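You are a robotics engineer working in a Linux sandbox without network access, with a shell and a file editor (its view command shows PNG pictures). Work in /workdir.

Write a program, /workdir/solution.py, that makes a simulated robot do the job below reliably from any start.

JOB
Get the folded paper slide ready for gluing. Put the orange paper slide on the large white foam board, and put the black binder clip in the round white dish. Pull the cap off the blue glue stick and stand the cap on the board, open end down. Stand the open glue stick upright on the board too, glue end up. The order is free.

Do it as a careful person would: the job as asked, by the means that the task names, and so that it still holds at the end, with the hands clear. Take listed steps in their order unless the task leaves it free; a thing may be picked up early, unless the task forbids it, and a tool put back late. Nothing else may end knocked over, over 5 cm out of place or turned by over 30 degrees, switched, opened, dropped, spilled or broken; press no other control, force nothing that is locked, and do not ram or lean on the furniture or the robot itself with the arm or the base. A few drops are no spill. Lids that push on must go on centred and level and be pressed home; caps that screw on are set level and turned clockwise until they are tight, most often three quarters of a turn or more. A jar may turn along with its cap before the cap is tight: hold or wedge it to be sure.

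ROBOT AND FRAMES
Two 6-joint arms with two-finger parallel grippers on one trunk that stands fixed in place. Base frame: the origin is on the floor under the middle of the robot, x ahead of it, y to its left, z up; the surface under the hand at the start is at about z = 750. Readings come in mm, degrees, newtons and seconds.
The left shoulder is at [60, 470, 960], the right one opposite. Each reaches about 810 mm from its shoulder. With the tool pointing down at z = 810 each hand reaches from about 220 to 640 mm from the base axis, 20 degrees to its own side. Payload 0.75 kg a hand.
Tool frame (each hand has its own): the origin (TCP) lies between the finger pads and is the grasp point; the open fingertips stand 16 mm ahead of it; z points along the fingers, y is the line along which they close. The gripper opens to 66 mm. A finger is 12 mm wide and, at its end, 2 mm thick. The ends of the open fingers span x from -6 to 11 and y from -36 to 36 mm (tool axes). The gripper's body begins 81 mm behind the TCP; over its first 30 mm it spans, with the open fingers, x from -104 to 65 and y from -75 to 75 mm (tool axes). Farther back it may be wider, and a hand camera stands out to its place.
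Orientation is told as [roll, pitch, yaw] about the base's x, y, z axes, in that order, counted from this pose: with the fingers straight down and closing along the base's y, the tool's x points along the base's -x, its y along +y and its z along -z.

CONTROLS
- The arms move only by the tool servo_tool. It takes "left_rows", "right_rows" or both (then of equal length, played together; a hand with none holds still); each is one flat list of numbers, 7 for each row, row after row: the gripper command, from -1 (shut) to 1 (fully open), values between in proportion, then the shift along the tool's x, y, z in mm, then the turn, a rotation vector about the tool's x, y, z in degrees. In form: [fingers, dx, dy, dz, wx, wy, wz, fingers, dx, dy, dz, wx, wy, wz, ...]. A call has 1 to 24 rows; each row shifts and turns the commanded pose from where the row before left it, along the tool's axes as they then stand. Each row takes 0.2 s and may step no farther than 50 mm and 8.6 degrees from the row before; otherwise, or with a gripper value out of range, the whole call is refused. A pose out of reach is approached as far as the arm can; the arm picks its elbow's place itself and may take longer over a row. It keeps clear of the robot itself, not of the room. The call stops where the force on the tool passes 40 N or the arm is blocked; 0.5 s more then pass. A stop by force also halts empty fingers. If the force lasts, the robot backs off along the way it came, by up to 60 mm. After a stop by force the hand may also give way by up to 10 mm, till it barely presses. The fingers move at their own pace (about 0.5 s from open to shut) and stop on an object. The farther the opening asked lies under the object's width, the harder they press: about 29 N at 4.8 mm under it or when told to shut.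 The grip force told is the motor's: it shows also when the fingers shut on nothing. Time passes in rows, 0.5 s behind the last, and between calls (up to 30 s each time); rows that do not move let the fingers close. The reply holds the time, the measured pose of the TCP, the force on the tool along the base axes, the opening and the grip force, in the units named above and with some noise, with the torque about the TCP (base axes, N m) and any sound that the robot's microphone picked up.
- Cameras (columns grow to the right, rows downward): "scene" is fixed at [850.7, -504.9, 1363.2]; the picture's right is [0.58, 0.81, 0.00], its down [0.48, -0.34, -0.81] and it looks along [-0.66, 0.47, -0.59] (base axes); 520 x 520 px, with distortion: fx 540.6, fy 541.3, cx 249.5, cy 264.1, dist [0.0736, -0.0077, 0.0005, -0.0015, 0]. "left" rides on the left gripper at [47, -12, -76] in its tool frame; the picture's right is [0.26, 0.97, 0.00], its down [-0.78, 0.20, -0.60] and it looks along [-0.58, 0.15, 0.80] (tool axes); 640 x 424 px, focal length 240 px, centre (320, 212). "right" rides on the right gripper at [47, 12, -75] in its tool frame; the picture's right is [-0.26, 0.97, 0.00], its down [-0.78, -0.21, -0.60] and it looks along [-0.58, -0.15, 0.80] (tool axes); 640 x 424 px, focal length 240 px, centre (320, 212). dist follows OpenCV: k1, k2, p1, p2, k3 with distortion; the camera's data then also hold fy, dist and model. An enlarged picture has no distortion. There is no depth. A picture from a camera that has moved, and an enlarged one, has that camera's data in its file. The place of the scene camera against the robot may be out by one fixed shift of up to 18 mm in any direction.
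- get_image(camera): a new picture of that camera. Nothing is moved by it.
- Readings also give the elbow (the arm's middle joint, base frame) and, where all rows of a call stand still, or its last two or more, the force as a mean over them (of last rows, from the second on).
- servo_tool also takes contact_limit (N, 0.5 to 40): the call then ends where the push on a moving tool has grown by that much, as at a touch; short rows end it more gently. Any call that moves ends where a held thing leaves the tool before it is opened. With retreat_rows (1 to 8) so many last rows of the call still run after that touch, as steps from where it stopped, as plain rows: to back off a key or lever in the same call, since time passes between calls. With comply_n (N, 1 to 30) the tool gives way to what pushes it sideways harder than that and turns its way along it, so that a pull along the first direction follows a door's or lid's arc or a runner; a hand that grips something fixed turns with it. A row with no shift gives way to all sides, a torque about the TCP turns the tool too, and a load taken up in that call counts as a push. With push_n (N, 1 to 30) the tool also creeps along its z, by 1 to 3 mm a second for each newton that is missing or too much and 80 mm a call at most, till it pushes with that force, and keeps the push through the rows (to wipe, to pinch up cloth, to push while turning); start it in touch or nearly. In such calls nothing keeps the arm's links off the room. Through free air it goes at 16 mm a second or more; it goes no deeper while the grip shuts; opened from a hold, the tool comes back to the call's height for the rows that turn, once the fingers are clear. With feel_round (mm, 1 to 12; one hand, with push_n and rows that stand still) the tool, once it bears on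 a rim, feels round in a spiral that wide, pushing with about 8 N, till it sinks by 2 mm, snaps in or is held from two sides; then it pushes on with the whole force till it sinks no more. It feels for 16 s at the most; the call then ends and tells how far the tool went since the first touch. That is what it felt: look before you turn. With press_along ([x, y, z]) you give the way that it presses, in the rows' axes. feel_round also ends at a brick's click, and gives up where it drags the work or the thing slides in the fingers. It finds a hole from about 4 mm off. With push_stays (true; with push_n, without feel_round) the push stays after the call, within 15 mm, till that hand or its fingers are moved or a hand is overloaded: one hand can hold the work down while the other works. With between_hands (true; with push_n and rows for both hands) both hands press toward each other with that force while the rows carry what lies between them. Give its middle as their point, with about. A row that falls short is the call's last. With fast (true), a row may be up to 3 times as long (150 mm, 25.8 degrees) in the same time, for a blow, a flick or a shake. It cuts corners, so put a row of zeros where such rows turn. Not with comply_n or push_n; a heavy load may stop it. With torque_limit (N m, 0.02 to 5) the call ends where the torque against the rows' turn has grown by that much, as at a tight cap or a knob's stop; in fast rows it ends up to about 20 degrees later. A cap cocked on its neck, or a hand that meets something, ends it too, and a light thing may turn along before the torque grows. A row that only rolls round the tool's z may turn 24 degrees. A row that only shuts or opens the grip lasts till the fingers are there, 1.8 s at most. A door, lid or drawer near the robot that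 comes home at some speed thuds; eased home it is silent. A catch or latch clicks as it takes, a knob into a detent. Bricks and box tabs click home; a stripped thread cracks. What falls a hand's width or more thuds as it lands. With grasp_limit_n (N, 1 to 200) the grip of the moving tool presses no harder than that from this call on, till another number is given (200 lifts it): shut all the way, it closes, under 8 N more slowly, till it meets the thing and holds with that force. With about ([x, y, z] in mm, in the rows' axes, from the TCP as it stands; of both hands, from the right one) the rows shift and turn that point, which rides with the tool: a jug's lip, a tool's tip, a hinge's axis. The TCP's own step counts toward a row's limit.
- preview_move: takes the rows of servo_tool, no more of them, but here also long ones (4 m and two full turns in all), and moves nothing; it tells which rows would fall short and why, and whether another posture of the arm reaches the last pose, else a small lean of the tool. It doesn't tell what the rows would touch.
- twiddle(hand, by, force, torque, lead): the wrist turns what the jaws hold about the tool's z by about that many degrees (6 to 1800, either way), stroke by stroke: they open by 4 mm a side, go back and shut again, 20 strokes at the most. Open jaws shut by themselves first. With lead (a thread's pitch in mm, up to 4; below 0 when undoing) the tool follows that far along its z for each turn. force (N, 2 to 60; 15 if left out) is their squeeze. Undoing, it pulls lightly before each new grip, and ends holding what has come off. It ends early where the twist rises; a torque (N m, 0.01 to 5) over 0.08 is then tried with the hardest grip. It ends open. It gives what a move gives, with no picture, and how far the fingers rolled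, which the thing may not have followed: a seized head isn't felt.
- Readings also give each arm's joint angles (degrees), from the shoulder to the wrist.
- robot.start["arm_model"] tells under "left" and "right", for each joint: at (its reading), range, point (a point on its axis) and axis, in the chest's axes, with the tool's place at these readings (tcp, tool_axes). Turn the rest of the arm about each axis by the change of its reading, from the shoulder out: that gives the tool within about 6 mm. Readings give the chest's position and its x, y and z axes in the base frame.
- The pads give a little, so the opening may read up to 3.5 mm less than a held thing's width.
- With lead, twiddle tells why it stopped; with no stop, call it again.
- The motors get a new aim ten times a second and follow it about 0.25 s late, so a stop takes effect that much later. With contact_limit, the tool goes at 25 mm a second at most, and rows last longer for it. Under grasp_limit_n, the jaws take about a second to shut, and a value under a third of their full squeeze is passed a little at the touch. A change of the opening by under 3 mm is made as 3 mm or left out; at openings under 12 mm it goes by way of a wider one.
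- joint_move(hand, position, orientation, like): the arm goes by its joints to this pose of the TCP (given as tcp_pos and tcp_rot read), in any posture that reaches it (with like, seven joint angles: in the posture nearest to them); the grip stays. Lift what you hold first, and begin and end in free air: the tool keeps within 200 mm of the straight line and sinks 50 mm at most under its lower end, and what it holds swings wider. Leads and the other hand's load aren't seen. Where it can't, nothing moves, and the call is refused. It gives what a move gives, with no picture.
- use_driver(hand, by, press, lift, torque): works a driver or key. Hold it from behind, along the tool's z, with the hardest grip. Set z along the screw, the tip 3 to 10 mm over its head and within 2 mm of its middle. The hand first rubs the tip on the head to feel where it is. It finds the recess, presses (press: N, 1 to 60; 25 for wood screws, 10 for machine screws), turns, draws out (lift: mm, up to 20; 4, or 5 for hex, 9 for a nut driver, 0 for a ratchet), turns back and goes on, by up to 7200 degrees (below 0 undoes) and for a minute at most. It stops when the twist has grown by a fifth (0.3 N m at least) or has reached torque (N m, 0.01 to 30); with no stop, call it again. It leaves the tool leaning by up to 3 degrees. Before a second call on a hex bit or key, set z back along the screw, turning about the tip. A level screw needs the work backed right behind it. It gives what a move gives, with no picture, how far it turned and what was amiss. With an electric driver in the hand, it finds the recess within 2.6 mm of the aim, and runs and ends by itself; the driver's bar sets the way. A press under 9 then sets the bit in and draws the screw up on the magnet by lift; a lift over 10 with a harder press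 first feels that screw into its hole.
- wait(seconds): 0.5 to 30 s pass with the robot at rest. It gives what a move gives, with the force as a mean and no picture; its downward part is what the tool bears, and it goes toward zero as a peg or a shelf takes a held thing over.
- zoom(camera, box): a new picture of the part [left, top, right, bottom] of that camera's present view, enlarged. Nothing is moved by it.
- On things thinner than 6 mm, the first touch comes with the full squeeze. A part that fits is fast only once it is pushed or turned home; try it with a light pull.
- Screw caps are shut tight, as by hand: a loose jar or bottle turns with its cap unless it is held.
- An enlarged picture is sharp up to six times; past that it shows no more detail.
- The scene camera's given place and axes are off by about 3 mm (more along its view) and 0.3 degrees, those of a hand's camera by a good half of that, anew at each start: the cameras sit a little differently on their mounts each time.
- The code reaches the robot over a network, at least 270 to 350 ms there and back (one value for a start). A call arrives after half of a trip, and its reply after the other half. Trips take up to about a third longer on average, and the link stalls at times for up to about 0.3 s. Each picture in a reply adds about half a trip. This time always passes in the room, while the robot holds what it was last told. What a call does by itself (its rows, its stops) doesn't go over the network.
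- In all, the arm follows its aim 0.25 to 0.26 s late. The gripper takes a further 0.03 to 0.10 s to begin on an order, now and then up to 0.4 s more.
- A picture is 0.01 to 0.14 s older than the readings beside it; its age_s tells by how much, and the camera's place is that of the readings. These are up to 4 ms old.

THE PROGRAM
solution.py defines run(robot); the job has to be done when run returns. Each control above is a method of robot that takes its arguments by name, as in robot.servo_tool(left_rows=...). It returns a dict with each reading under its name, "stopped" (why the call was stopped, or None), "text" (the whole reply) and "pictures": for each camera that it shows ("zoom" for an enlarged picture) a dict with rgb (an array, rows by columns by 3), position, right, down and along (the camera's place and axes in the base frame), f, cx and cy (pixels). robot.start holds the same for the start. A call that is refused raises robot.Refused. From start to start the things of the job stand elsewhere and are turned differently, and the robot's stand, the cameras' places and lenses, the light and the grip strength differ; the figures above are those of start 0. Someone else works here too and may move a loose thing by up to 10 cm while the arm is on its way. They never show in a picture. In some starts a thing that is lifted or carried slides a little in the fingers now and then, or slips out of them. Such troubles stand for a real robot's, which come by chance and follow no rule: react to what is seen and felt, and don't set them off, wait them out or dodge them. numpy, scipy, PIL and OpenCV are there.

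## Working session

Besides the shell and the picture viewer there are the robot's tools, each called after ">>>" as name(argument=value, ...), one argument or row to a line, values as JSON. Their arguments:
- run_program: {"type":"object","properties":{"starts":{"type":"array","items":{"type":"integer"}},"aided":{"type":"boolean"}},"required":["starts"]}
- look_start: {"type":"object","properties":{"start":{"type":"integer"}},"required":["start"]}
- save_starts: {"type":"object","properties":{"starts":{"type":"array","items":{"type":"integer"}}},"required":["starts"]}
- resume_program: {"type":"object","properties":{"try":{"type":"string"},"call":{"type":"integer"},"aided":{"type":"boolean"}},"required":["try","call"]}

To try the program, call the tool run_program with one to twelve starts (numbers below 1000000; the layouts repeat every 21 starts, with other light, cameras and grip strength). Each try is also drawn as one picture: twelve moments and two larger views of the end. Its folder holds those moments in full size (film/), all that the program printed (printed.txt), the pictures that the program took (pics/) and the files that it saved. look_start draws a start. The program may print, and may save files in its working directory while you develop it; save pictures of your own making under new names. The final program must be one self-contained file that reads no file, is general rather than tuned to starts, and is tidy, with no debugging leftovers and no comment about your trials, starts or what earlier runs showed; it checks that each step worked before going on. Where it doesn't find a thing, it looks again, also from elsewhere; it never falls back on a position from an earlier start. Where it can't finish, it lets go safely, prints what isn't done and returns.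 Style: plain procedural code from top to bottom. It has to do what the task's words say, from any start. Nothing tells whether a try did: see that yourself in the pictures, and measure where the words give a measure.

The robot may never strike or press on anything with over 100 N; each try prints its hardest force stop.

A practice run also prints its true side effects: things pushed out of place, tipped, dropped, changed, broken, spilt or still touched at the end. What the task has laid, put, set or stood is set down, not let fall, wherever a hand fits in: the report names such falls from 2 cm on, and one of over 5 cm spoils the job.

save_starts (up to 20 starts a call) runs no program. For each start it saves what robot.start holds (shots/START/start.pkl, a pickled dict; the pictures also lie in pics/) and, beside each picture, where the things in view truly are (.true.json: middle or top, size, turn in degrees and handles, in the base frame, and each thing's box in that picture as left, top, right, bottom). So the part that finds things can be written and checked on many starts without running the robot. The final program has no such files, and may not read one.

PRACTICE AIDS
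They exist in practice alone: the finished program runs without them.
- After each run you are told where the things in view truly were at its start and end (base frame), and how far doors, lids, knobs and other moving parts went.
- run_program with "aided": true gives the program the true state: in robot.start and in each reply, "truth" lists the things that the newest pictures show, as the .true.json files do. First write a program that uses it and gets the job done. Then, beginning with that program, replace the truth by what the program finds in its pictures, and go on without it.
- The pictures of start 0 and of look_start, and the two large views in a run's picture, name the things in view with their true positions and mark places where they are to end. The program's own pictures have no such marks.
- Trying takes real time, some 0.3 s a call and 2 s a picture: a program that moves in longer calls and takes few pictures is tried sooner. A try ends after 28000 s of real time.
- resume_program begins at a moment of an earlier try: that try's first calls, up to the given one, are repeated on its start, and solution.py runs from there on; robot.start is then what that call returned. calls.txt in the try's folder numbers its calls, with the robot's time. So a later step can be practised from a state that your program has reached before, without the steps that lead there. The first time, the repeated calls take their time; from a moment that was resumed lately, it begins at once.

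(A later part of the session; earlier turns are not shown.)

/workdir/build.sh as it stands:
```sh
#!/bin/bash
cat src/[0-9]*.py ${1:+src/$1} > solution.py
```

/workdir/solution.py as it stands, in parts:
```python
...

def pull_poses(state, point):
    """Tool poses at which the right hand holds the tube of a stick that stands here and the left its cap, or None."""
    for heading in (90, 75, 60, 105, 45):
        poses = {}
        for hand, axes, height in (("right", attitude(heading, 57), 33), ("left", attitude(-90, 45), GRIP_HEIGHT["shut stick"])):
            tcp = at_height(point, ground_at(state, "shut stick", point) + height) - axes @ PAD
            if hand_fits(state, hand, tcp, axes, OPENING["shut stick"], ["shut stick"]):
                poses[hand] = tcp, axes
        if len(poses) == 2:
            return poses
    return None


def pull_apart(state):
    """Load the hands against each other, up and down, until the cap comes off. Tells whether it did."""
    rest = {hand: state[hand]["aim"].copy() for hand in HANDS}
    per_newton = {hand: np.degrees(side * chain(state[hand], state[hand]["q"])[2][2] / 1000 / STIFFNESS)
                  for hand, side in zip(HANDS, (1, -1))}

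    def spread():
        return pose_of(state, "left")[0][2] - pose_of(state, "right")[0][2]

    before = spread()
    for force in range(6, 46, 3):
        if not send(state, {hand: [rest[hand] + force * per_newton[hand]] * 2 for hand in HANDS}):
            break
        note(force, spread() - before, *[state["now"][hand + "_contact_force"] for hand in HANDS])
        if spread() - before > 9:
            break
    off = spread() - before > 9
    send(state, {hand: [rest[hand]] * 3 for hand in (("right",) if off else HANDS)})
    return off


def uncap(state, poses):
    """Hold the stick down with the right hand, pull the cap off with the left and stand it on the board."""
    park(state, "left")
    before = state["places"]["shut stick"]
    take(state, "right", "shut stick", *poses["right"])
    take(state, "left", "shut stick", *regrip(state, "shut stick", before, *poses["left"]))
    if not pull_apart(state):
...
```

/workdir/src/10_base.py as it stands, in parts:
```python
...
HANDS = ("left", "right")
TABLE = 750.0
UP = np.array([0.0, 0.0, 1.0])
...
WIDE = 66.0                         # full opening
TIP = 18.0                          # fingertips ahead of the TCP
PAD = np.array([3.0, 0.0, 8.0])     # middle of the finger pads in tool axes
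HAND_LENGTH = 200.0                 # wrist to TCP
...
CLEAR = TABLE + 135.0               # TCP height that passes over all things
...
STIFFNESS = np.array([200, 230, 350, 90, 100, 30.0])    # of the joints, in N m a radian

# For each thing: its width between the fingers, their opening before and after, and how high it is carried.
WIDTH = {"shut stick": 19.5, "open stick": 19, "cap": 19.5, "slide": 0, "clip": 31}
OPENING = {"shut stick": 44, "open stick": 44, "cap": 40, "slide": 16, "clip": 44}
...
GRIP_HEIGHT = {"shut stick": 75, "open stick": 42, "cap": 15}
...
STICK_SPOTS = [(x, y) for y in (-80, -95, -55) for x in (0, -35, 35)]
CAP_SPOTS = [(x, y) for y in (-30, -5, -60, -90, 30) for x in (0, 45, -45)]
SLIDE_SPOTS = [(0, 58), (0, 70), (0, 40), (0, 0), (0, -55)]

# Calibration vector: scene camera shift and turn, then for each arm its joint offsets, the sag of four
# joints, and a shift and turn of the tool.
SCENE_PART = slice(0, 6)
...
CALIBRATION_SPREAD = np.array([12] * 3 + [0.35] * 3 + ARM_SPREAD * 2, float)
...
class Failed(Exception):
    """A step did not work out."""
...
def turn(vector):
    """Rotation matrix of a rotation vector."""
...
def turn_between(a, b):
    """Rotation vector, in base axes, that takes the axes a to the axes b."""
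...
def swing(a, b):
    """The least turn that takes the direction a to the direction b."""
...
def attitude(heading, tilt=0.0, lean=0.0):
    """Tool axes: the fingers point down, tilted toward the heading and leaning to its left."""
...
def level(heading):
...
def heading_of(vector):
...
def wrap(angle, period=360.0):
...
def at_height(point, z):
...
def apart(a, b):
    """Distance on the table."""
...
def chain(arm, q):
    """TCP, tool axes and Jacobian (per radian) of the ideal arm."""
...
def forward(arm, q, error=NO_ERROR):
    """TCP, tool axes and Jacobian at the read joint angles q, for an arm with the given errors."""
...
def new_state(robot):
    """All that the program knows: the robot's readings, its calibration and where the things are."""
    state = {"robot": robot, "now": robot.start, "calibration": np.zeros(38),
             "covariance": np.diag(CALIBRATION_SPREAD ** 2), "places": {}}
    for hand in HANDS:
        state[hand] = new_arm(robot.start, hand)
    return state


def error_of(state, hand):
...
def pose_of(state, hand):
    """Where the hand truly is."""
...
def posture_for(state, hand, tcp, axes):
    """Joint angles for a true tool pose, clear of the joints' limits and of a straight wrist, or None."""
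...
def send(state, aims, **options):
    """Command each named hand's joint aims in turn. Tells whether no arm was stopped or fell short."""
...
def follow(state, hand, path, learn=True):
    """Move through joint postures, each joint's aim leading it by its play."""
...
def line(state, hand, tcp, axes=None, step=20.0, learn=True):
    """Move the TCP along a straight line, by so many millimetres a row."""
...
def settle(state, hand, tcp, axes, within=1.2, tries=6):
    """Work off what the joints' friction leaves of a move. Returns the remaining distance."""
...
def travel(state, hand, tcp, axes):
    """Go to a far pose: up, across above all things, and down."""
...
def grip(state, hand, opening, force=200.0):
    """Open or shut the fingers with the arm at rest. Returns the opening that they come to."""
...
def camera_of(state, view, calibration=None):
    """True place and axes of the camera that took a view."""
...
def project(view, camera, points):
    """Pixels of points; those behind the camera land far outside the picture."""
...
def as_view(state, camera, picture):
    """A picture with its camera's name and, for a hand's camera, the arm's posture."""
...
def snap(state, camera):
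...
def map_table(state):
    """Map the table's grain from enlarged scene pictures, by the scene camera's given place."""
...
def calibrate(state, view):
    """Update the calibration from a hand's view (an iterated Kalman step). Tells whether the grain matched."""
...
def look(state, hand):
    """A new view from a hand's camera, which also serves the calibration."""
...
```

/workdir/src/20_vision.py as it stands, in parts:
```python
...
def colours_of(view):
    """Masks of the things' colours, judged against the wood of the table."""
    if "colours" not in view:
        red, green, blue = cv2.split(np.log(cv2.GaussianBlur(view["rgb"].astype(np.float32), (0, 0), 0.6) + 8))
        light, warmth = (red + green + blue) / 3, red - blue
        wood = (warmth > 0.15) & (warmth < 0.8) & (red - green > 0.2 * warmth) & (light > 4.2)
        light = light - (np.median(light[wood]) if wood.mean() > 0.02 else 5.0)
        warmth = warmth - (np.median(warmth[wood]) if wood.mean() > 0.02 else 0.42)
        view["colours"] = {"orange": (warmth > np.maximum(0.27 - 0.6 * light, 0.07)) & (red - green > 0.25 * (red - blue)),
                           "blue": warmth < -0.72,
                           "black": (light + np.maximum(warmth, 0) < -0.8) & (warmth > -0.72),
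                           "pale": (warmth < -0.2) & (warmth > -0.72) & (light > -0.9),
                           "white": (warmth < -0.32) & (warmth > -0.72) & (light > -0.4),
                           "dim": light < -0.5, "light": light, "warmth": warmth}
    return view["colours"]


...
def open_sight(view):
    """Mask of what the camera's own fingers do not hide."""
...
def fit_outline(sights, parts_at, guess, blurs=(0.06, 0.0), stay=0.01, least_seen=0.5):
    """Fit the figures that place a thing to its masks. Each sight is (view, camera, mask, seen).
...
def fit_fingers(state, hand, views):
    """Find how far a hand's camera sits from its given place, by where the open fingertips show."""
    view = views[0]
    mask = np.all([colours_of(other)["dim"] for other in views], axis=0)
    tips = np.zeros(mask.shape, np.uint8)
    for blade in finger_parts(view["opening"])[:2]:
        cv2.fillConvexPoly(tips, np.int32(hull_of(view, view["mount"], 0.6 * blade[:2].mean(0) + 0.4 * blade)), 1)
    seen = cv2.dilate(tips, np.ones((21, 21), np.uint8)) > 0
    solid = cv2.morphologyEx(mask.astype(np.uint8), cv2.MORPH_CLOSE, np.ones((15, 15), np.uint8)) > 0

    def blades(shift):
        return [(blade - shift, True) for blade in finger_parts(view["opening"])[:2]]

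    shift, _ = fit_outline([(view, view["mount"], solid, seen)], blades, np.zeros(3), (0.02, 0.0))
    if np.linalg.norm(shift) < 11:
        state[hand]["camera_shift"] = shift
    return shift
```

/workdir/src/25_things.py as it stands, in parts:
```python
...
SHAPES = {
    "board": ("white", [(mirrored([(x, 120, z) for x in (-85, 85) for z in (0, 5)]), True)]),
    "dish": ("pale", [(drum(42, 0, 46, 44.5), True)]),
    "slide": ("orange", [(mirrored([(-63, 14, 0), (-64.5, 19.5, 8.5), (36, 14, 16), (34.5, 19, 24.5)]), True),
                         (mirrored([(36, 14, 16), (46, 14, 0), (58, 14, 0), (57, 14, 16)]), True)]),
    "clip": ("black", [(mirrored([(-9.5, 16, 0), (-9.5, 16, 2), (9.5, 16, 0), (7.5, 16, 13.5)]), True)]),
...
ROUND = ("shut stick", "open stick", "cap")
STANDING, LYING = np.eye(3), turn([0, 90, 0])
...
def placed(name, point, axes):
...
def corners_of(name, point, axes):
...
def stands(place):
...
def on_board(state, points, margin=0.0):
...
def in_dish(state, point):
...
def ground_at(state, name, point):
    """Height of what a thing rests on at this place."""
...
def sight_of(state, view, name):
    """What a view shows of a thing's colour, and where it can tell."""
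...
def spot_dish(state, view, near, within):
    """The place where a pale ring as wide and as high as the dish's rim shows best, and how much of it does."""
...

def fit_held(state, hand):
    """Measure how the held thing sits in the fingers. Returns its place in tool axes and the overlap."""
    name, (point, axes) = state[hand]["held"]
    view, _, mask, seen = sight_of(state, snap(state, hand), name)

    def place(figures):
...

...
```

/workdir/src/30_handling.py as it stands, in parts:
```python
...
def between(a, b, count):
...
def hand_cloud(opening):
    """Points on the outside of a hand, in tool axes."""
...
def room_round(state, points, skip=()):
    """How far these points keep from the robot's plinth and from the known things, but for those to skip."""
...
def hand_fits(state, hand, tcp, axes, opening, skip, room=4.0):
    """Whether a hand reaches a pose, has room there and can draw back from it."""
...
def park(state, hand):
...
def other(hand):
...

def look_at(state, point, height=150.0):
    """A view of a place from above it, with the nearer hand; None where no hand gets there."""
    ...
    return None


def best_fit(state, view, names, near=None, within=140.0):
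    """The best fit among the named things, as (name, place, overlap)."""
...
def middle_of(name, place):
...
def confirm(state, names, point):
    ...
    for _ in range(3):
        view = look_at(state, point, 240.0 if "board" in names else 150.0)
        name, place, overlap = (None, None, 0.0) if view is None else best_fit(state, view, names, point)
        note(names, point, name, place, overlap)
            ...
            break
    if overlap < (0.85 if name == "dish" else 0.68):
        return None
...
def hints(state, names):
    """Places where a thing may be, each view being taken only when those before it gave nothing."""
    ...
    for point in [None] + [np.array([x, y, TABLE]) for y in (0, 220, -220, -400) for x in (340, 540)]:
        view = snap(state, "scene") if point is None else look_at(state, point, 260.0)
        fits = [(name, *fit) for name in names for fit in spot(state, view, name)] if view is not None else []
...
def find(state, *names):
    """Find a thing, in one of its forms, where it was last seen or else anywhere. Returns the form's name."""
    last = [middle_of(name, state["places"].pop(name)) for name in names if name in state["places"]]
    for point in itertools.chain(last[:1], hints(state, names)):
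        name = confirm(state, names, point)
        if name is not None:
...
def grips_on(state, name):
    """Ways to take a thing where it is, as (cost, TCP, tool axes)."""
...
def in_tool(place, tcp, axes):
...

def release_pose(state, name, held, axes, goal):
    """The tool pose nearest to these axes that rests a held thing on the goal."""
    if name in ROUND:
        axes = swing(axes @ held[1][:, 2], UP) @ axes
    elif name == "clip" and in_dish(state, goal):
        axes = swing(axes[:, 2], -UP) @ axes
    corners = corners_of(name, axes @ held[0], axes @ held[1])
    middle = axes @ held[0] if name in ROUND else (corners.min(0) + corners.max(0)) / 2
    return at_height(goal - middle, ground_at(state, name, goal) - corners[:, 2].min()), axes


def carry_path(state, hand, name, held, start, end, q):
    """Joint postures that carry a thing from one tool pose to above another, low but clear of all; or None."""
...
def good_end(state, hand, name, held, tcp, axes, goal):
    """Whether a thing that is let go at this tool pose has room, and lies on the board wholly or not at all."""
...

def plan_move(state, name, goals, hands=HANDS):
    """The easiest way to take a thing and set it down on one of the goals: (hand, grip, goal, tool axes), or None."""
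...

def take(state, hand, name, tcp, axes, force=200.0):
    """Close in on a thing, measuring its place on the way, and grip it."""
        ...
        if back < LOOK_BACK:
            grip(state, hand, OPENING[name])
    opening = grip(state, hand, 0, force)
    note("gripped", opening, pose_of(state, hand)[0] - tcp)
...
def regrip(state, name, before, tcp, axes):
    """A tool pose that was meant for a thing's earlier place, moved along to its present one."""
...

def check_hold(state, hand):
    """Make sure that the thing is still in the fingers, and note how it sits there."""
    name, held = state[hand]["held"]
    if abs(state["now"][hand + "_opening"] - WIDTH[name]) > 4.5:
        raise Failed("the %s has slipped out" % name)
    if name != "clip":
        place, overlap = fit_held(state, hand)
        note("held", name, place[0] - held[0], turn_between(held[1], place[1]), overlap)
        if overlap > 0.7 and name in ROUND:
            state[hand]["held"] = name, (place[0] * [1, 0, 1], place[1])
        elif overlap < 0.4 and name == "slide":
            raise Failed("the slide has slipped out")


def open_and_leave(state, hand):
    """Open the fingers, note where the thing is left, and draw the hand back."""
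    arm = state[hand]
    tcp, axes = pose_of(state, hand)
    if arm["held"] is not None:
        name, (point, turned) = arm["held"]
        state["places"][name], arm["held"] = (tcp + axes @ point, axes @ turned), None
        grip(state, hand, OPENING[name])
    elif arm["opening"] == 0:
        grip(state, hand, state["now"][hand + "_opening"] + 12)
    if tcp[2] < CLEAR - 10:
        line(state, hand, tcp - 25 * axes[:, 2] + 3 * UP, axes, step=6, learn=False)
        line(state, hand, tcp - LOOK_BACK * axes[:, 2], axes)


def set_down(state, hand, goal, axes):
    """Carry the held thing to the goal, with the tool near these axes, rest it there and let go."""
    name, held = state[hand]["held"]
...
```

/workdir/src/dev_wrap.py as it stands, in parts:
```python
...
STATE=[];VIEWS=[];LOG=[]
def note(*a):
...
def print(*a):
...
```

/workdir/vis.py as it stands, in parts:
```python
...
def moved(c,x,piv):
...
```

```bash
cd /workdir && cp -r src src_v1 && python - <<'EOF'
import re
p='src/30_handling.py'
s=open(p).read()

old=s[s.index('def look_at('):s.index('def best_fit(')]
new='''def look_at(state, point, distance=150.0, tilts=(0, 15, 30)):
    """A view of a place past all known things, from the nearer hand if that gets there; or None."""
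    ways = []
    for hand, tilt, swerve in itertools.product(HANDS, tilts, range(-90, 91, 30)):
        shoulder = state[hand]["shoulder"]
        axes = attitude(heading_of(point - shoulder) + swerve, tilt)
        tcp = at_height(point, TABLE + 25) + axes @ [28, 0, -distance]
        sight = between(at_height(point, TABLE + 10), tcp + axes @ state[hand]["camera_place"], 20)
        hidden = room_round(state, sight, ["dish"] if in_dish(state, point) else []) < 12
        ways.append((100 * hidden + 40 * tilts.index(tilt) + abs(swerve) / 4 + apart(point, shoulder) / 5, hand, tcp, axes))
    for _, hand, tcp, axes in sorted(ways, key=lambda way: way[0]):
        if room_round(state, hand_cloud(WIDE) @ axes.T + tcp) > 30 and posture_for(state, hand, tcp, axes) is not None:
            park(state, other(hand))
            travel(state, hand, tcp, axes)
            if state[hand]["opening"] < WIDE and state[hand]["held"] is None:
                grip(state, hand, WIDE)
            return look(state, hand)
    return None


'''
s=s.replace(old,new)
s=s.replace('''        view = look_at(state, point, 240.0 if "board" in names else 150.0)
''','''        view = look_at(state, point, 220.0 if "board" in names else 150.0, (35, 20, 0) if names[0] in ROUND else (0, 15, 30))
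''')
s=s.replace('''    if overlap < (0.85 if name == "dish" else 0.68):''','''    if overlap < 0.68:''')
s=s.replace('look_at(state, point, 260.0)','look_at(state, point, 240.0)')

old=s[s.index('def release_pose('):s.index('def carry_path(')]
new='''def release_pose(state, name, held, axes, goal):
    """The tool pose nearest to these axes that rests a held thing on the goal. Into the dish the fingers point down."""
    upward = -axes[:, 2] if name == "clip" and in_dish(state, goal) else axes @ held[1][:, 2]
    axes = swing(upward, UP) @ axes
    corners = corners_of(name, axes @ held[0], axes @ held[1])
    middle = axes @ held[0] if name in ROUND else (corners.min(0) + corners.max(0)) / 2
    return at_height(goal - middle, ground_at(state, name, goal) - corners[:, 2].min()), axes


'''
s=s.replace(old,new)

old=s[s.index('def plan_move('):s.index('def take(')]
new='''def pull_poses(state, point):
    """Tool poses at which the right hand holds the tube of a stick that stands here and the left its cap, or None."""
    for heading in (90, 75, 60, 105, 45):
        poses = {}
        for hand, axes, height in (("right", attitude(heading, 57), 33), ("left", attitude(-90, 45), GRIP_HEIGHT["shut stick"])):
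            tcp = at_height(point, ground_at(state, "shut stick", point) + height) - axes @ PAD
            if hand_fits(state, hand, tcp, axes, OPENING["shut stick"], ["shut stick"]):
                poses[hand] = tcp, axes
        if len(poses) == 2:
            return poses
    return None


def goals_for(state, name):
    """The points where a thing may end, the best first. The shut stick goes only where both hands can open it."""
    support, spots = DESTINATION[name]
    point, axes = state["places"][support]
    axes = turn([0, 0, wrap(heading_of(axes[:, 0]), 180)])
    goals = [point + axes @ [x, y, 0] for x, y in spots]
    return [goal for goal in goals if name != "shut stick" or pull_poses(state, goal)]


def stopovers(point):
    """Places on the table that both hands reach, away from this point."""
    middle = [np.array([x, y, TABLE]) for x in (340, 390, 440) for y in (-80, -40, 0, 40)]
    return sorted((place for place in middle if apart(place, point) > 30), key=lambda place: apart(place, (390, -20)))


def plan_carry(state, hand, name, held, start, q, goals):
    """The first goal that a held thing can be carried to from a tool pose, as (goal, tool axes, path); or None."""
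    for goal, spin in itertools.product(goals, sorted(range(-180, 180, 20), key=abs)):
        end = release_pose(state, name, held, turn([0, 0, spin]) @ start[1], goal)
        path = good_end(state, hand, name, held, *end, goal) and carry_path(state, hand, name, held, start, end, q)
        if path:
            return goal, end[1], path
    return None


def plan_grip(state, name, goals):
    """The easiest grip with which a thing can be taken to one of the goals, as (hand, TCP, tool axes); or None."""
    ways = []
    for hand in HANDS if goals else ():
        shoulder = state[hand]["shoulder"]
        for cost, tcp, axes in grips_on(state, name):
            twist = abs(wrap(heading_of(np.cross(axes[:, 1], UP)) + np.sign(shoulder[1]) * 60))
            ways.append((cost + twist / 8 + max(apart(tcp, shoulder), apart(goals[0], shoulder)) / 10, hand, tcp, axes))
    fitting = (way[1:] for way in sorted(ways, key=lambda way: way[0]) if hand_fits(state, *way[1:], OPENING[name], [name]))
    for hand, tcp, axes in itertools.islice(fitting, 40):
        held = in_tool(state["places"][name], tcp, axes)
        if plan_carry(state, hand, name, held, (tcp, axes), posture_for(state, hand, tcp, axes), goals):
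            return hand, tcp, axes
    return None


'''
s=s.replace(old,new)

old=s[s.index('def check_hold('):s.index('def open_and_leave(')]
new='''def check_hold(state, hand):
    """Make sure that the thing is still in the fingers, and note how it sits there. Returns the hand's view."""
    name, held = state[hand]["held"]
    view = snap(state, hand)
    if abs(state["now"][hand + "_opening"] - WIDTH[name]) > 4.5 or (name == "slide" and share_shown(state, view) < 0.5):
        state[hand]["held"] = None
        state["places"][name] = at_height(pose_of(state, hand)[0], TABLE), STANDING
        raise Failed("the %s has slipped out" % name)
    if name in ROUND:
        place, overlap = fit_held(state, view)
        note("held", name, place[0] - held[0], turn_between(held[1], place[1]), overlap)
        if overlap > 0.7:
            state[hand]["held"] = name, (place[0] * [1, 0, 1], place[1])
    return view


def goal_stays(state, view, name, goal):
    """Whether the dish or the board still shows where the goal is."""
    if name == "clip" and in_dish(state, goal):
        place, score = spot_dish(state, view, goal, 12)
        note("dish", place, score)
        return score > 0.4 and apart(place[0], goal) < 6
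    if name == "clip" or not on_board(state, goal):
        return True
    ring = np.array([at_height(goal, TABLE + 5) + 22 * level(angle) for angle in range(0, 360, 10)])
    bare = share_of(view, camera_of(state, view), colours_of(view)["wood"], ring)
    note("bare", bare)
    return bare < 0.2


'''
s=s.replace(old,new)

old=s[s.index('def set_down('):]
new='''def carry(state, hand):
    """Carry the held thing to above its goal, or else above a stopover. Returns that point and the tool's axes."""
    for _ in range(3):
        name, held = state[hand]["held"]
        start = pose_of(state, hand)
        plan = plan_carry(state, hand, name, held, start, state[hand]["q"], goals_for(state, name) + stopovers(start[0]))
        if plan is None:
            break
        goal, axes, path = plan
        note("carry", name, goal, axes[:, 2])
        follow(state, hand, path[:4])
        check_hold(state, hand)
        follow(state, hand, path[3:])
        if goal_stays(state, check_hold(state, hand), name, goal):
            return goal, axes
        print("the %s has been moved" % DESTINATION[name][0])
        line(state, hand, at_height(pose_of(state, hand)[0], CLEAR + 70))
        find(state, DESTINATION[name][0])
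    raise Failed("there is no way to carry the %s" % name)


def set_down(state, hand):
    """Carry the held thing to its goal, rest it there and let go."""
    goal, axes = carry(state, hand)
    name, held = state[hand]["held"]
    tcp, axes = release_pose(state, name, held, axes, goal)
    settle(state, hand, at_height(tcp, pose_of(state, hand)[0][2]), axes, within=2.0)
    line(state, hand, tcp + 8 * UP, axes, step=8)
    check_hold(state, hand)
    tcp, axes = release_pose(state, name, state[hand]["held"][1], axes, goal)
    settle(state, hand, tcp + 6 * UP, axes, within=2.0)
    line(state, hand, tcp + (4 if name == "clip" and in_dish(state, goal) else -1.5) * UP, axes, step=3, learn=False)
    note("down", pose_of(state, hand)[0] - tcp)
    check_hold(state, hand)
    open_and_leave(state, hand)
    state["laid"].add(name)


def move(state, name):
    """Set a thing down where it is to end or, where no hand can do that, on a place that both hands reach."""
    plan = plan_grip(state, name, goals_for(state, name)) or plan_grip(state, name, stopovers(state["places"][name][0]))
    if plan is None:
        raise Failed("no hand can get at the %s" % name)
    hand, tcp, axes = plan
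    note("plan", name, hand, tcp, axes[:, 2])
    park(state, other(hand))
    take(state, hand, name, tcp, axes)
    state["laid"].discard(name)
    set_down(state, hand)
'''
s=s.replace(old,new)
open(p,'w').write(s)

p='src/25_things.py'
s=open(p).read()
old=s[s.index('def fit_held('):]
new='''def fit_held(state, view):
    """Measure how the held thing sits in the fingers. Returns its place in tool axes and the overlap."""
    name, (point, axes) = state[view["camera"]]["held"]
    _, _, mask, seen = sight_of(state, view, name)

    def place(figures):
        twist = turn([0, figures[3], 0])
        return PAD + figures[:3] + twist @ (point - PAD), twist @ axes

    figures, overlap = fit_outline([(view, view["mount"], mask, seen)], lambda guess: placed(name, *place(guess)),
                                   np.zeros(4), stay=0.15)
    return place(figures), overlap


def share_of(view, camera, mask, points):
    """The share of the points in open sight at which a mask is set."""
    pixels = np.int32(project(view, camera, points))
    columns, rows = pixels[np.all((pixels >= 0) & (pixels < mask.shape[::-1]), axis=1)].T
    return mask[rows, columns][open_sight(view)[rows, columns]].sum() / max(open_sight(view)[rows, columns].sum(), 1)


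def share_shown(state, view):
    """How much of the held thing's colour shows where it should."""
    name, held = state[view["camera"]]["held"]
    corners = placed(name, *held)[0][0]
    inside = np.random.default_rng(0).dirichlet(np.ones(len(corners)), 400) @ corners
    share = share_of(view, view["mount"], colours_of(view)[SHAPES[name][0]], inside)
    note("share", share)
    return share
'''
s=s.replace(old,new)
open(p,'w').write(s)

p='src/20_vision.py'
s=open(p).read()
s=s.replace('''"dim": light < -0.5, "light": light, "warmth": warmth}''','''"wood": (np.abs(warmth) < 0.15) & (light > -0.6),
                           "dim": light < -0.5, "light": light, "warmth": warmth}''')
s=s.replace('''        state[hand]["camera_shift"] = shift
    return shift
''','''        state[hand]["camera_shift"] = shift
''')
open(p,'w').write(s)

p='src/10_base.py'
s=open(p).read()
s=s.replace('''TIP = 18.0                          # fingertips ahead of the TCP
''','')
s=s.replace('''SLIDE_SPOTS = [(0, 58), (0, 70), (0, 40), (0, 0), (0, -55)]
''','''SLIDE_SPOTS = [(0, 58), (0, 70), (0, 40), (0, 0), (0, -55)]
DESTINATION = {"shut stick": ("board", STICK_SPOTS), "open stick": ("board", STICK_SPOTS), "cap": ("board", CAP_SPOTS),
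               "slide": ("board", SLIDE_SPOTS), "clip": ("dish", [(0, 0)])}
''')
s=s.replace('''"covariance": np.diag(CALIBRATION_SPREAD ** 2), "places": {}}''','''"covariance": np.diag(CALIBRATION_SPREAD ** 2), "places": {}, "laid": set()}''')
open(p,'w').write(s)
EOF
cat > src/40_job.py <<'EOF'


# ---------------------------------------------------------------- the job

def pull_apart(state):
    """Load the hands against each other, up and down, until the cap comes off. Tells whether it did."""
    rest = {hand: state[hand]["aim"].copy() for hand in HANDS}
    per_newton = {hand: np.degrees(side * chain(state[hand], state[hand]["q"])[2][2] / 1000 / STIFFNESS)
                  for hand, side in zip(HANDS, (1, -1))}

    def spread():
        return pose_of(state, "left")[0][2] - pose_of(state, "right")[0][2]

    before, load = spread(), {}
    for force in range(6, 60, 3):
        load.update({hand: force for hand in HANDS if hand == "left" or spread() - before < 3})
        if not send(state, {hand: [rest[hand] + load[hand] * per_newton[hand]] * 2 for hand in HANDS}):
            break
        note(force, spread() - before, *[state["now"][hand + "_contact_force"] for hand in HANDS])
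        if spread() - before > 13:
            break
    off = spread() - before > 13
    send(state, {hand: [rest[hand]] * 3 for hand in (("right",) if off else HANDS)})
    return off


def uncap(state, poses):
    """Hold the stick down with the right hand, pull the cap off with the left and stand it on the board."""
    park(state, "left")
    before = state["places"]["shut stick"]
    take(state, "right", "shut stick", *poses["right"])
    take(state, "left", "shut stick", *regrip(state, "shut stick", before, *poses["left"]))
    if not pull_apart(state):
        raise Failed("the cap did not come off")
    _, (point, axes) = state["left"]["held"]
    state["left"]["held"] = "cap", (point + 60 * axes[:, 2], axes)
    state["right"]["held"] = "open stick", state["right"]["held"][1]
    state["places"]["open stick"] = state["places"].pop("shut stick")
    if "shut stick" in state["laid"]:
        state["laid"].add("open stick")
    line(state, "left", pose_of(state, "left")[0] + 10 * UP, step=8)
    check_hold(state, "left")
    open_and_leave(state, "right")
    set_down(state, "left")


def is_in_place(state, name):
    """Whether a thing was set down, and is where it is to end."""
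    place = state["places"][name]
    if name == "clip":
        return name in state["laid"] and in_dish(state, place[0])
    return name in state["laid"] and stands(place) and on_board(state, corners_of(name, *place), 3)


def see_to(state, *names):
    """Look at a thing, which has one of these forms, and take the next step with it. Tells whether none is left."""
    survey(state)
    find(state, DESTINATION[names[0]][0])
    name = find(state, *names)
    place = state["places"][name]
    if name == "shut stick":
        ready = stands(place) and (is_in_place(state, name) or not goals_for(state, name))
        poses = ready and pull_poses(state, place[0])
        if poses:
            uncap(state, poses)
            return False
    elif is_in_place(state, name):
        return True
    move(state, name)
    return False


def survey(state):
    """With the hands out of the way, note where the larger things are, as far as they are new or have moved."""
    for hand in HANDS:
        park(state, hand)
    view = snap(state, "scene")
    for name in ("board", "dish", "slide", "clip") + (() if "open stick" in state["places"] else ("shut stick",)):
        known = middle_of(name, state["places"][name]) if name in state["places"] else None
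        _, place, overlap = best_fit(state, view, [name], known)
        if overlap > 0.65 and (known is None or apart(middle_of(name, place), known) > 15):
            note("survey", name, place, overlap)
            state["places"][name] = place


def get_ready(state):
    """Map the table and calibrate both arms on it."""
    map_table(state)
    for hand in HANDS:
        views = [as_view(state, hand, state["robot"].start["pictures"][hand])]
        park(state, hand)
        views.append(snap(state, hand))
        fit_fingers(state, hand, views)
        for view in views:
            calibrate(state, view)


def let_go(state):
    """Rest whatever the hands hold, open them and draw them back."""
    for hand in HANDS:
        if state[hand]["held"] is not None:
            name, held = state[hand]["held"]
            tcp, axes = pose_of(state, hand)
            corners = corners_of(name, tcp + axes @ held[0], axes @ held[1])
            drop = corners[:, 2].min() - ground_at(state, name, corners.mean(0))
            if drop > 3 and abs(state["now"][hand + "_opening"] - WIDTH[name]) < 4.5:
                line(state, hand, tcp - drop * UP, axes, step=6, learn=False)
        open_and_leave(state, hand)


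def attempt(state, step, *arguments):
    """Take a step. Where it goes wrong, say so and let go. Returns what the step returns, else None."""
    for action, given in ((step, arguments), (let_go, ()), (let_go, ())):
        try:
            return action(state, *given)
        except (Failed, state["robot"].Refused) as trouble:
            print(trouble)
    return None


def run(robot):
    state = new_state(robot)
    STATE.append(state)
    attempt(state, get_ready)
    tries = dict.fromkeys(PARTS, 8)
    due = list(PARTS)
    while any(tries[part] for part in due):
        part = next(part for part in due if tries[part])
        moves = state["grips"]
        if attempt(state, see_to, *PARTS[part]):
            due.remove(part)
        else:
            tries[part] -= 1
    for hand in HANDS:
        attempt(state, park, hand)
    for part in due:
        print("not done:", part)
EOF
```

```text
(no output)
```

```bash
cd /workdir && python - <<'EOF'
p='src/40_job.py'
s=open(p).read()
s=s[:s.index('def run(robot):')]+'''def finish(state, part):
    """Work at one part of the job for as long as it has tries left. Tells whether it is done."""
    while state["tries"][part] > 0 and (PARTS[part] != ("cap",) or "open stick" in state["places"]):
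        if attempt(state, see_to, *PARTS[part]):
            return True
        state["tries"][part] -= 1
    return False


def run(robot):
    state = new_state(robot)
    STATE.append(state)
    attempt(state, get_ready)
    tries = undone = None
    while tries != state["tries"]:      # until a whole round finds nothing more to do
        tries = dict(state["tries"])
        undone = [part for part in PARTS if not finish(state, part)]
    for hand in HANDS:
        attempt(state, park, hand)
    print("not done: " + "; ".join(undone) if undone else "all done")
'''
s=s.replace('''        return name in state["laid"] and in_dish(state, place[0])''','''        return in_dish(state, place[0])''')
s=s.replace('''    """Whether a thing was set down, and is where it is to end."""''','''    """Whether a thing is where it is to end; on the board it has to have been set down."""''')
open(p,'w').write(s)

p='src/10_base.py'
s=open(p).read()
s=s.replace('''"places": {}, "laid": set()}''','''"places": {}, "lost": {}, "laid": set(),
             "tries": dict.fromkeys(PARTS, 8)}''')
s=s.replace('''# For each thing: its width''','''# The parts of the job, each with the forms that its thing can have.
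PARTS = {"standing the open glue stick on the board": ("shut stick", "open stick"),
         "standing the cap on the board": ("cap",),
         "putting the slide on the board": ("slide",),
         "putting the clip in the dish": ("clip",)}
# For each thing: its width''')
open(p,'w').write(s)

p='src/30_handling.py'
s=open(p).read()
s=s.replace('''        state["places"][name] = at_height(pose_of(state, hand)[0], TABLE), STANDING
''','''        state["places"].pop(name, None)
        state["lost"][name] = at_height(pose_of(state, hand)[0], TABLE)
''')
s=s.replace('''    last = [middle_of(name, state["places"].pop(name)) for name in names if name in state["places"]]
    for point in itertools.chain(last[:1], hints(state, names)):''','''    last = [middle_of(name, state["places"].pop(name)) for name in names if name in state["places"]]
    last += [state["lost"].pop(name) for name in names if name in state["lost"]]
    for point in itertools.chain(last, hints(state, names)):''')
s=s.replace('''        name, held = state[hand]["held"]
        start = pose_of(state, hand)
        plan =''','''        park(state, other(hand))
        name, held = state[hand]["held"]
        start = pose_of(state, hand)
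        plan =''')
old=s[s.index('def release_pose('):s.index('def carry_path(')]
new='''def release_pose(state, name, held, axes, goal):
    """The tool pose nearest to these axes that rests a held thing on the goal. Into the dish the fingers go straight."""
    into_dish = name == "clip" and in_dish(state, goal)
    axes = swing(-axes[:, 2] if into_dish else axes @ held[1][:, 2], UP) @ axes
    corners = corners_of(name, axes @ held[0], axes @ held[1])
    middle = axes[:, 0] if into_dish else axes @ held[0] if name in ROUND else (corners.min(0) + corners.max(0)) / 2
    return at_height(goal - middle, ground_at(state, name, goal) - corners[:, 2].min()), axes


'''
s=s.replace(old,new)
s=s.replace('''        grip(state, hand, OPENING[name])
    elif arm["opening"] == 0:''','''        grip(state, hand, WIDTH[name] + 8 if in_dish(state, tcp) else OPENING[name])
    elif arm["opening"] == 0:''')
s=s.replace('''tcp - 25 * axes[:, 2] + 3 * UP''','''tcp - 30 * axes[:, 2] + 3 * UP''')
open(p,'w').write(s)
EOF
cat > /tmp/t.py <<'EOF'
exec(open('dv.py').read())
note=lambda *a:print(*a)
S,V,T=load('011_start0')
print(open('runs/011_start0/log.txt').read()[:3000])
for i,v in enumerate(V):
    if v.get('held'):
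        S['calibration']=v['cal'];S['places']=v['places'];S[v['camera']]['held']=v['held']
        n,h=v['held']
        if n in ROUND:
            t=time.time();p,o=fit_held(S,v);print(i,n,p[0]-h[0],turn_between(h[1],p[1]),round(o,2),round(time.time()-t,1))
        else: print(i,n,share_shown(S,v))
        cam=camera_of(S,v)
        c=colours_of(v)
        tcp=forward(S[v['camera']],v['q'],error_of(S,v['camera']))[0]
        ring=np.array([at_height(tcp, TABLE + 5) + 22 * level(a) for a in range(0, 360, 10)])
        print('   bare',share_of(v,cam,c['wood'],ring),on_board(S,tcp))
EOF
python /tmp/t.py
```

```text
20 v3 ('board',) [320.2 200.1 752.5] board [321.7 198.6 750. ] y-0 up1.0 0.97
28 v4 ('shut stick', 'open stick') [380.2 -31.  818. ] shut stick [380.1 -30.5 750. ] y0 up1.0 0.76
28 v4 plan shut stick left [379.1 -27.1 832.8] [ 0.18 -0.68 -0.71] [321.5 118.6 750. ] [ 0.18 -0.68 -0.71]
45 v5 left 110.00 shut stick [379.9 -31.8 750. ] y0 up1.0 0.85
50 v6 left 45.00 shut stick [379.7 -31.6 750. ] y0 up1.0 0.89
59 v6 gripped 19.50 [ 0.61 -0.45  0.16]
61 v7 held shut stick [1.1 0.2 0. ] [ 0.    0.89 -0.  ] 0.92
65 v8 held shut stick [-0.01  0.08  0.06] [-0.   -0.11  0.  ] 0.94
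68 v9 held shut stick [-0.02  0.07 -0.08] [ 0.   -0.05  0.  ] 0.94
72 v9 down [-1.7 -1.6 -0.9]
83 v10 ('shut stick', 'open stick') [319.6 116.9 822.2] shut stick [318.5 115.5 755. ] y0 up1.0 0.83
96 v11 right 110.00 shut stick [319.8 115.9 755. ] y0 up1.0 0.87
100 v12 unmatched
100 v12 right 45.00 shut stick [319.7 115.9 755. ] y0 up1.0 0.89
106 v12 gripped 18.90 [0.6 1.1 0.7]
112 v13 left 110.00 shut stick [319.6 117.  755. ] y0 up1.0 0.92
115 v14 left 45.00 shut stick [319.2 117.3 755. ] y0 up1.0 0.93
121 v14 gripped 19.90 [ 0.55 -0.92  0.28]
123 v14 6 -0.15 [-0.2, 3.6, -0.2] [1.4, 0.7, 9.0]
124 v14 9 -0.14 [-5.0, 5.9, -6.0] [-1.2, -2.0, 11.7]
125 v14 12 -0.14 [-7.6, 4.7, -7.7] [-2.0, -5.7, 15.0]
126 v14 15 -0.22 [-5.1, 2.7, -10.8] [-2.5, -7.3, 21.3]
128 v14 18 3.08 [-3.2, 3.9, -7.3] [-3.5, -10.3, 22.8]
129 v14 21 4.58 [-0.5, 4.7, -9.0] [-1.9, -10.6, 24.1]
130 v14 24 7.40 [-4.8, 6.0, -10.8] [-4.1, -10.6, 28.1]
131 v14 27 9.21 [0.4, 4.6, -10.4] [0.6, -5.4, 30.6]
134 v15 held cap [ 0.9  0.6 -1.8] [ 0.   -0.67  0.  ] 0.97
143 v16 held cap [ 3.4 -2.3 -3.1] [ -0. -24.  -0.] 0.80
145 v17 held cap [-7.1  1.  11.6] [-0.  16.7 -0. ] 0.98
149 v18 held cap [ 1.   1.  -1.6] [-0.   3.4  0. ] 0.95
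154 v18 down [-1.2 -0.6 -1.5]
174 v19 ('shut stick', 'open stick') [323.5 115.7 810. ] open stick [381.8 175.1 765. ] y-178 up0.0 0.67
177 v20 ('shut stick', 'open stick') [325.3 173.  765. ] open stick [367.6 133.7 765. ] y140 up0.0 0.66
189 v22 ('shut stick', 'open stick') [318.6 174.7 765.5] open stick [367.6 133.5 765. ] y140 up0.0 0.66
194 v23 ('shut stick', 'open stick') [562.2 248.3 760.5] None None 0.00
198 v24 ('shut stick', 'open stick') [322.1 116.7 811.5] open stick [379.  153.1 765. ] y160 up0.0 0.67
202 v25 ('shut stick', 'open stick') [325.8 172.1 765. ] open stick [377.5 149.  765. ] y157 up0.0 0.65
218 v29 ('shut stick', 'open stick') [322.  167.6 765. ] open stick [369.7 135.4 765. ] y142 up0.0 0.66
221 v30 ('shut stick', 'open stick') [322.  170.2 765.5] open stick [376.6 146.1 765. ] y155 up0.0 0.65
224 v31 ('shut stick', 'open stick') [312.4 189.7 823. ] open stick [294.6  46.9 765. ] y41 up0.0 0.66
228 v32 ('shut stick', 'open stick') [337.   84.1 765. ] open stick [310.3 233.1 765. ] y-78 up0.0 0.78
232 v33 ('shut stick', 'open stick') [321.6 177.8 765. ] open stick [293.5  48.8 765. ] y43 up0.0 0.65
260 v38 PRINT the shut stick is not to be found
271 v40 ('shut stick', 'open
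7 shut stick [1.08 0.18 0.02] [ 0.    0.89 -0.  ] 0.92 0.1
   bare 0.7647058823529411 False
8 shut stick [-0.01  0.08  0.06] [-0.   -0.11  0.  ] 0.94 0.1
   bare 0.0 True
9 shut stick [-0.02  0.07 -0.08] [ 0.   -0.05  0.  ] 0.94 0.1
   bare 0.0 True
15 cap [ 0.86  0.59 -1.77] [-0.   -0.67  0.  ] 0.97 0.0
   bare 0.0 True
16 cap [-1.67  0.31  5.28] [-0.   -1.73  0.  ] 0.99 0.0
   bare 0.0 True
17 cap [-6.86  0.94 11.19] [-0.   18.47 -0.  ] 0.55 0.0
   bare 0.0 True
18 cap [0.97 1.4  1.09] [0.   8.32 0.  ] 0.99 0.0
   bare 0.0 True
share 0.7668539325842697
80 slide 0.7668539325842697
   bare 0.14285714285714285 False
share 0.7387640449438202
81 slide 0.7387640449438202
   bare 0.21875 True
```

```bash
cd /workdir && sed -i 's/return bare < 0.2/return bare < 0.35/' src/30_handling.py && python - <<'EOF'
p='src/25_things.py'
s=open(p).read()
s=s.replace("np.zeros(4), stay=0.15)","np.zeros(4), stay=np.array([0.15, 0.15, 0.15, 1.0 if name == \"cap\" else 0.15]))")
open(p,'w').write(s)
EOF
./build.sh dev_wrap.py && python -c "import solution"
```

```text
(no output)
```

>>> run_program(
  starts=[0],
)

```text
start 0: the program ran to its end; ended at 427 s after 241 calls; force stops 0; side effects: none; picture: runs/012_start0/film.png
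truly, at the start (base frame, mm): paper slide middle [506.0, 63.0, 761.0], its own corners [[450.0, 108.0, 758.0], [435.0, 73.0, 758.0], [544.0, 32.0, 750.0], [555.0, 57.0, 750.0]], 75% lying open; foam base board top [320.0, 200.0, 755.0], turned -90.0 degrees; binder clip middle [502.0, -120.0, 758.0], turned -15.0 degrees; ramekin middle [345.0, -339.0, 773.0], turned -60.0 degrees; glue stick middle [380.0, -30.0, 791.0], turned -90.0 degrees; glue stick cap middle [380.0, -30.0, 822.0], turned -90.0 degrees; foam base board middle [320.0, 200.0, 752.0], turned -90.0 degrees; blue glue stick knob middle [380.0, -30.0, 756.0], turned to -0.0 degrees (shut 0.0, open 720.0); black binder clip jaw middle [500.0, -120.0, 758.0], turned to -0.0 degrees (shut 0.0, open 38.0); black binder clip upper wire middle [508.0, -122.0, 766.0], turned to -0.0 degrees (shut 0.0, open 160.0); black binder clip lower wire middle [514.0, -123.0, 751.0], turned to -0.0 degrees (shut 0.0, open 160.0); paper swim ring middle [435.0, -315.0, 750.0], its own corners [[424.0, -304.0, 750.0], [424.0, -326.0, 750.0], [446.0, -326.0, 750.0], [446.0, -304.0, 750.0]], 100% lying open; paper air bed middle [546.0, -98.0, 750.0], its own corners [[530.0, -93.0, 750.0], [536.0, -112.0, 750.0], [566.0, -101.0, 750.0], [560.0, -83.0, 750.0]], 100% lying open; paper swim ring middle [543.0, -102.0, 750.0], its own corners [[532.0, -91.0, 750.0], [532.0, -113.0, 750.0], [554.0, -113.0, 750.0], [554.0, -91.0, 750.0]], 100% lying open; paper pool middle [619.0, 285.0, 767.0], turned -80.0 degrees; wooden parasol stand middle [500.0, -345.0, 763.0], turned -90.0 degrees
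truly, at the end (base frame, mm): paper slide middle [326.0, 243.0, 765.0], its own corners [[265.0, 280.0, 763.0], [255.0, 243.0, 763.0], [368.0, 217.0, 755.0], [376.0, 244.0, 755.0]], 73% lying open; foam base board top [320.0, 200.0, 755.0], turned -90.0 degrees; binder clip middle [345.0, -341.0, 766.0], turned -15.0 degrees; ramekin middle [346.0, -340.0, 773.0], turned -61.0 degrees; glue stick middle [321.0, 121.0, 796.0], turned -90.0 degrees; black binder clip upper wire middle [351.0, -342.0, 774.0], turned to -0.0 degrees (shut 0.0, open 160.0); black binder clip jaw middle [343.0, -340.0, 766.0], turned to -0.0 degrees (shut 0.0, open 38.0); paper swim ring middle [430.0, -385.0, 750.0], its own corners [[419.0, -374.0, 750.0], [419.0, -396.0, 750.0], [441.0, -396.0, 750.0], [441.0, -374.0, 750.0]], 100% lying open; paper swim ring middle [435.0, -315.0, 750.0], its own corners [[424.0, -304.0, 750.0], [424.0, -326.0, 750.0], [446.0, -326.0, 750.0], [446.0, -304.0, 750.0]], 100% lying open; wooden parasol stand middle [500.0, -345.0, 763.0], turned -90.0 degrees; craft paper sheet middle [512.0, 485.0, 750.0], its own corners [[411.0, 564.0, 750.0], [403.0, 417.0, 750.0], [613.0, 405.0, 750.0], [621.0, 553.0, 750.0]], 100% lying open; foam base board middle [320.0, 200.0, 752.0], turned -90.0 degrees; glue stick cap middle [321.0, 173.0, 766.0], turned -91.0 degrees; blue glue stick glue middle [321.0, 121.0, 805.0], slid to 0.0 (shut 0.0, open 8.0); hot glue rod middle [647.0, -502.0, 868.0], slid to 0.0 (shut 0.0, open 45.0); blue glue stick knob middle [321.0, 121.0, 761.0], turned to 0.1 degrees (shut 0.0, open 720.0)
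truly, parts that move: blue glue stick knob turns from 0 (shut) to 720 (open) degrees: -0 at the start, -0 to 0.1 on the way, 0.1 at the end; black binder clip jaw turns from 0 (shut) to 38 (open) degrees: -0 at the start, -0 to -0 on the way, -0 at the end; black binder clip upper wire turns from 0 (shut) to 160 (open) degrees: -0 at the start, -0 to -0 on the way, -0 at the end; black binder clip lower wire turns from 0 (shut) to 160 (open) degrees: -0 at the start, -0 to 0.1 on the way, -0 at the end; hot glue rod slides from 0 (shut) to 45 (open) mm: 0 at the start, 0 to 0 on the way, 0 at the end; glue gun switch slides from 0 (shut) to 8 (open) mm: 0 at the start, 0 to 0 on the way, 0 at the end; glue gun trigger slides from 0 (shut) to 10 (open) mm: -0 at the start, -0 to -0 on the way, -0 at the end; blue glue stick glue slides from 0 (shut) to 8 (open) mm: 0 at the start, 0 to 0 on the way, 0 at the end
all done
```

```bash
cd /workdir && cat runs/012_start0/log.txt
```

```text
11 v2 survey board [320.5 200.3 750. ] y-0 up1.0 0.96
11 v2 survey dish [ 346. -338.  750.] y0 up1.0 0.90
11 v2 survey slide [501.7  63.1 750. ] y-23 up1.0 0.87
11 v2 survey clip [ 500.1 -122.2  750. ] y-16 up1.0 0.88
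11 v2 survey shut stick [380.2 -31.  750. ] y0 up1.0 0.87
18 v3 ('board',) [320.5 200.3 752.5] board [321.5 198.8 750. ] y-0 up1.0 0.97
28 v4 ('shut stick', 'open stick') [380.2 -31.  818. ] shut stick [381.3 -30.  750. ] y0 up1.0 0.72
28 v4 plan shut stick left [380.4 -26.6 832.8] [ 0.18 -0.68 -0.71]
42 v5 left 110.00 shut stick [380.9 -31.  750. ] y0 up1.0 0.85
45 v6 left 45.00 shut stick [380.8 -31.  750. ] y0 up1.0 0.89
54 v6 gripped 19.50 [-0.9   0.16 -0.07]
54 v6 carry shut stick [321.3 118.8 750. ] [ 0.19 -0.68 -0.71]
57 v7 held shut stick [0.67 0.91 0.92] [-0.    0.97 -0.  ] 0.92
61 v8 held shut stick [-0.02  0.72 -0.1 ] [ 0.   -0.21  0.  ] 0.95
61 v8 bare 0.00
63 v9 held shut stick [-0.01  0.71  0.04] [ 0.   -0.03  0.  ] 0.95
66 v9 down [ 0.05 -0.3  -0.95]
66 v10 held shut stick [ 0.08  0.69 -0.05] [-0.    0.18 -0.  ] 0.95
83 v12 ('board',) [321.5 198.8 752.5] board [321.8 199.  750. ] y-0 up1.0 0.96
89 v13 ('shut stick', 'open stick') [320.9 118.1 822.2] shut stick [322.3 118.3 755. ] y0 up1.0 0.87
104 v14 unmatched
104 v14 right 110.00 shut stick [323.8 123.  755. ] y0 up1.0 0.90
107 v15 unmatched
107 v15 right 45.00 shut stick [324.  123.3 755. ] y0 up1.0 0.90
115 v15 gripped 18.10 [0.51 0.45 0.39]
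122 v16 left 110.00 shut stick [323.4 119.4 755. ] y0 up1.0 0.90
125 v17 left 45.00 shut stick [323.2 119.5 755. ] y0 up1.0 0.93
138 v17 gripped 19.90 [0.2  0.41 0.79]
139 v17 6 -0.07 [3.0, -4.5, -7.3] [-0.8, -0.8, 8.4]
140 v17 9 0.07 [-2.1, -0.7, -8.5] [-1.6, -3.2, 12.7]
142 v17 12 -0.04 [1.7, -0.3, -11.2] [-1.6, -3.2, 15.0]
143 v17 15 -0.11 [3.1, -1.9, -12.8] [5.9, 7.2, 14.7]
144 v17 18 14.94 [-1.2, 1.6, -7.9] [-0.1, 2.1, 18.1]
147 v18 held cap [ 1.3 -0.1 -2.2] [0.   0.34 0.  ] 0.97
160 v18 carry cap [321.8 169.  750. ] [-0.01 -0.71 -0.7 ]
162 v19 held cap [-3.3  1.   8.1] [-0.   -0.47 -0.  ] 0.94
164 v20 held cap [-0.4  1.   0.7] [-0.  -0.5  0. ] 0.56
164 v20 bare 0.00
168 v21 held cap [ 1.   0.9 -1.5] [ 0.   -0.98  0.  ] 0.95
172 v21 down [ 0.8 -1.2 -0.4]
172 v22 held cap [-2.5  2.6 10.6] [-0.   0.3  0. ] 0.97
189 v24 ('board',) [321.8 199.  752.5] board [321.8 198.2 750. ] y-0 up1.0 0.95
196 v25 ('shut stick', 'open stick') [324.5 124.4 815.5] shut stick [390.3 199.5 765.5] y-157 up0.0 0.70
207 v26 ('shut stick', 'open stick') [327.5 173.5 765.5] open stick [323.  119.9 755. ] y0 up1.0 0.72
213 v27 ('shut stick', 'open stick') [323.  119.9 816.5] open stick [323.7 119.1 755. ] y0 up1.0 0.82
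224 v29 ('board',) [321.8 198.2 752.5] board [322.1 198.3 750. ] y-0 up1.0 0.95
230 v30 ('cap',) [322.2 157.7 760.6] cap [323.  170.3 755. ] y0 up1.0 0.86
239 v32 ('board',) [322.1 198.3 752.5] board [322.2 198.2 750. ] y-0 up1.0 0.95
244 v33 ('slide',) [488.6  68.7 762.2] slide [503.2  61.9 750. ] y-24 up1.0 0.97
244 v33 plan slide left [517.4  82.  778.2] [ 0.04 -0.55 -0.84]
254 v34 left 110.00 slide [502.8  62.2 750. ] y-24 up1.0 0.98
257 v35 left 45.00 slide [503.3  62.  750. ] y-24 up1.0 0.98
264 v35 gripped 1.50 [ 1.8 -2.   0.8]
264 v35 carry slide [322.5 256.2 750. ] [ 0.04 -0.55 -0.84]
265 v36 share 0.78
273 v37 share 0.75
273 v37 bare 0.11
275 v38 share 0.87
280 v38 down [-0.03 -0.38 -0.62]
280 v39 share 0.99
295 v41 ('board',) [322.2 198.2 752.5] board [322.4 198.1 750. ] y-0 up1.0 0.80
298 v42 ('slide',) [313.1 257.5 766.7] slide [325.3 242.4 755. ] y-16 up1.0 0.93
306 v44 ('dish',) [ 346. -338.  773.] dish [ 345. -340.  750.] y0 up1.0 1.00
311 v45 ('clip',) [ 499.6 -122.1  753.9] clip [ 503.2 -123.1  750. ] y165 up1.0 0.78
311 v45 plan clip right [ 504.1 -123.4  770. ] [ 0.  0. -1.]
318 v46 right 110.00 clip [ 502.8 -122.2  750. ] y165 up1.0 0.89
322 v47 right 45.00 clip [ 503.3 -122.2  750. ] y165 up1.0 0.86
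335 v47 gripped 31.20 [ 0.55  0.28 -0.53]
335 v47 carry clip [ 345. -340.  750.] [ 0. -0. -1.]
344 v49 dish [ 346. -340.  750.] y0 up1.0 0.68
350 v50 down [ 0.  -0.3  4.1]
364 v53 ('dish',) [ 345. -340.  773.] dish [ 347. -340.  750.] y0 up1.0 1.00
366 v54 ('clip',) [ 345.1 -340.6  761.8] clip [ 346.7 -341.1  754. ] y165 up1.0 0.75
373 v56 ('board',) [322.4 198.1 752.5] board [322.7 198.8 750. ] y-0 up1.0 0.80
380 v57 ('shut stick', 'open stick') [323.7 119.1 816.5] open stick [323.8 120.1 755. ] y0 up1.0 0.77
390 v59 ('board',) [322.7 198.8 752.5] board [322.6 198.6 750. ] y-0 up1.0 0.80
397 v60 ('cap',) [323.  170.3 766.5] cap [323.5 170.5 755. ] y0 up1.0 0.85
406 v62 ('board',) [322.6 198.6 752.5] board [322.6 198.6 750. ] y-0 up1.0 0.80
408 v63 ('slide',) [311.6 246.3 767.2] slide [325.5 243.  755. ] y-16 up1.0 0.93
415 v65 ('dish',) [ 347. -340.  773.] dish [ 347. -340.  750.] y0 up1.0 1.00
418 v66 ('clip',) [ 347.2 -341.3  757.9] clip [ 346.9 -341.3  754. ] y165 up1.0 0.67
423 v68 ('clip',) [ 339.7 -339.4  757.9] clip [ 347.  -340.4  754. ] y164 up1.0 0.70
426 v68 PRINT all done
```

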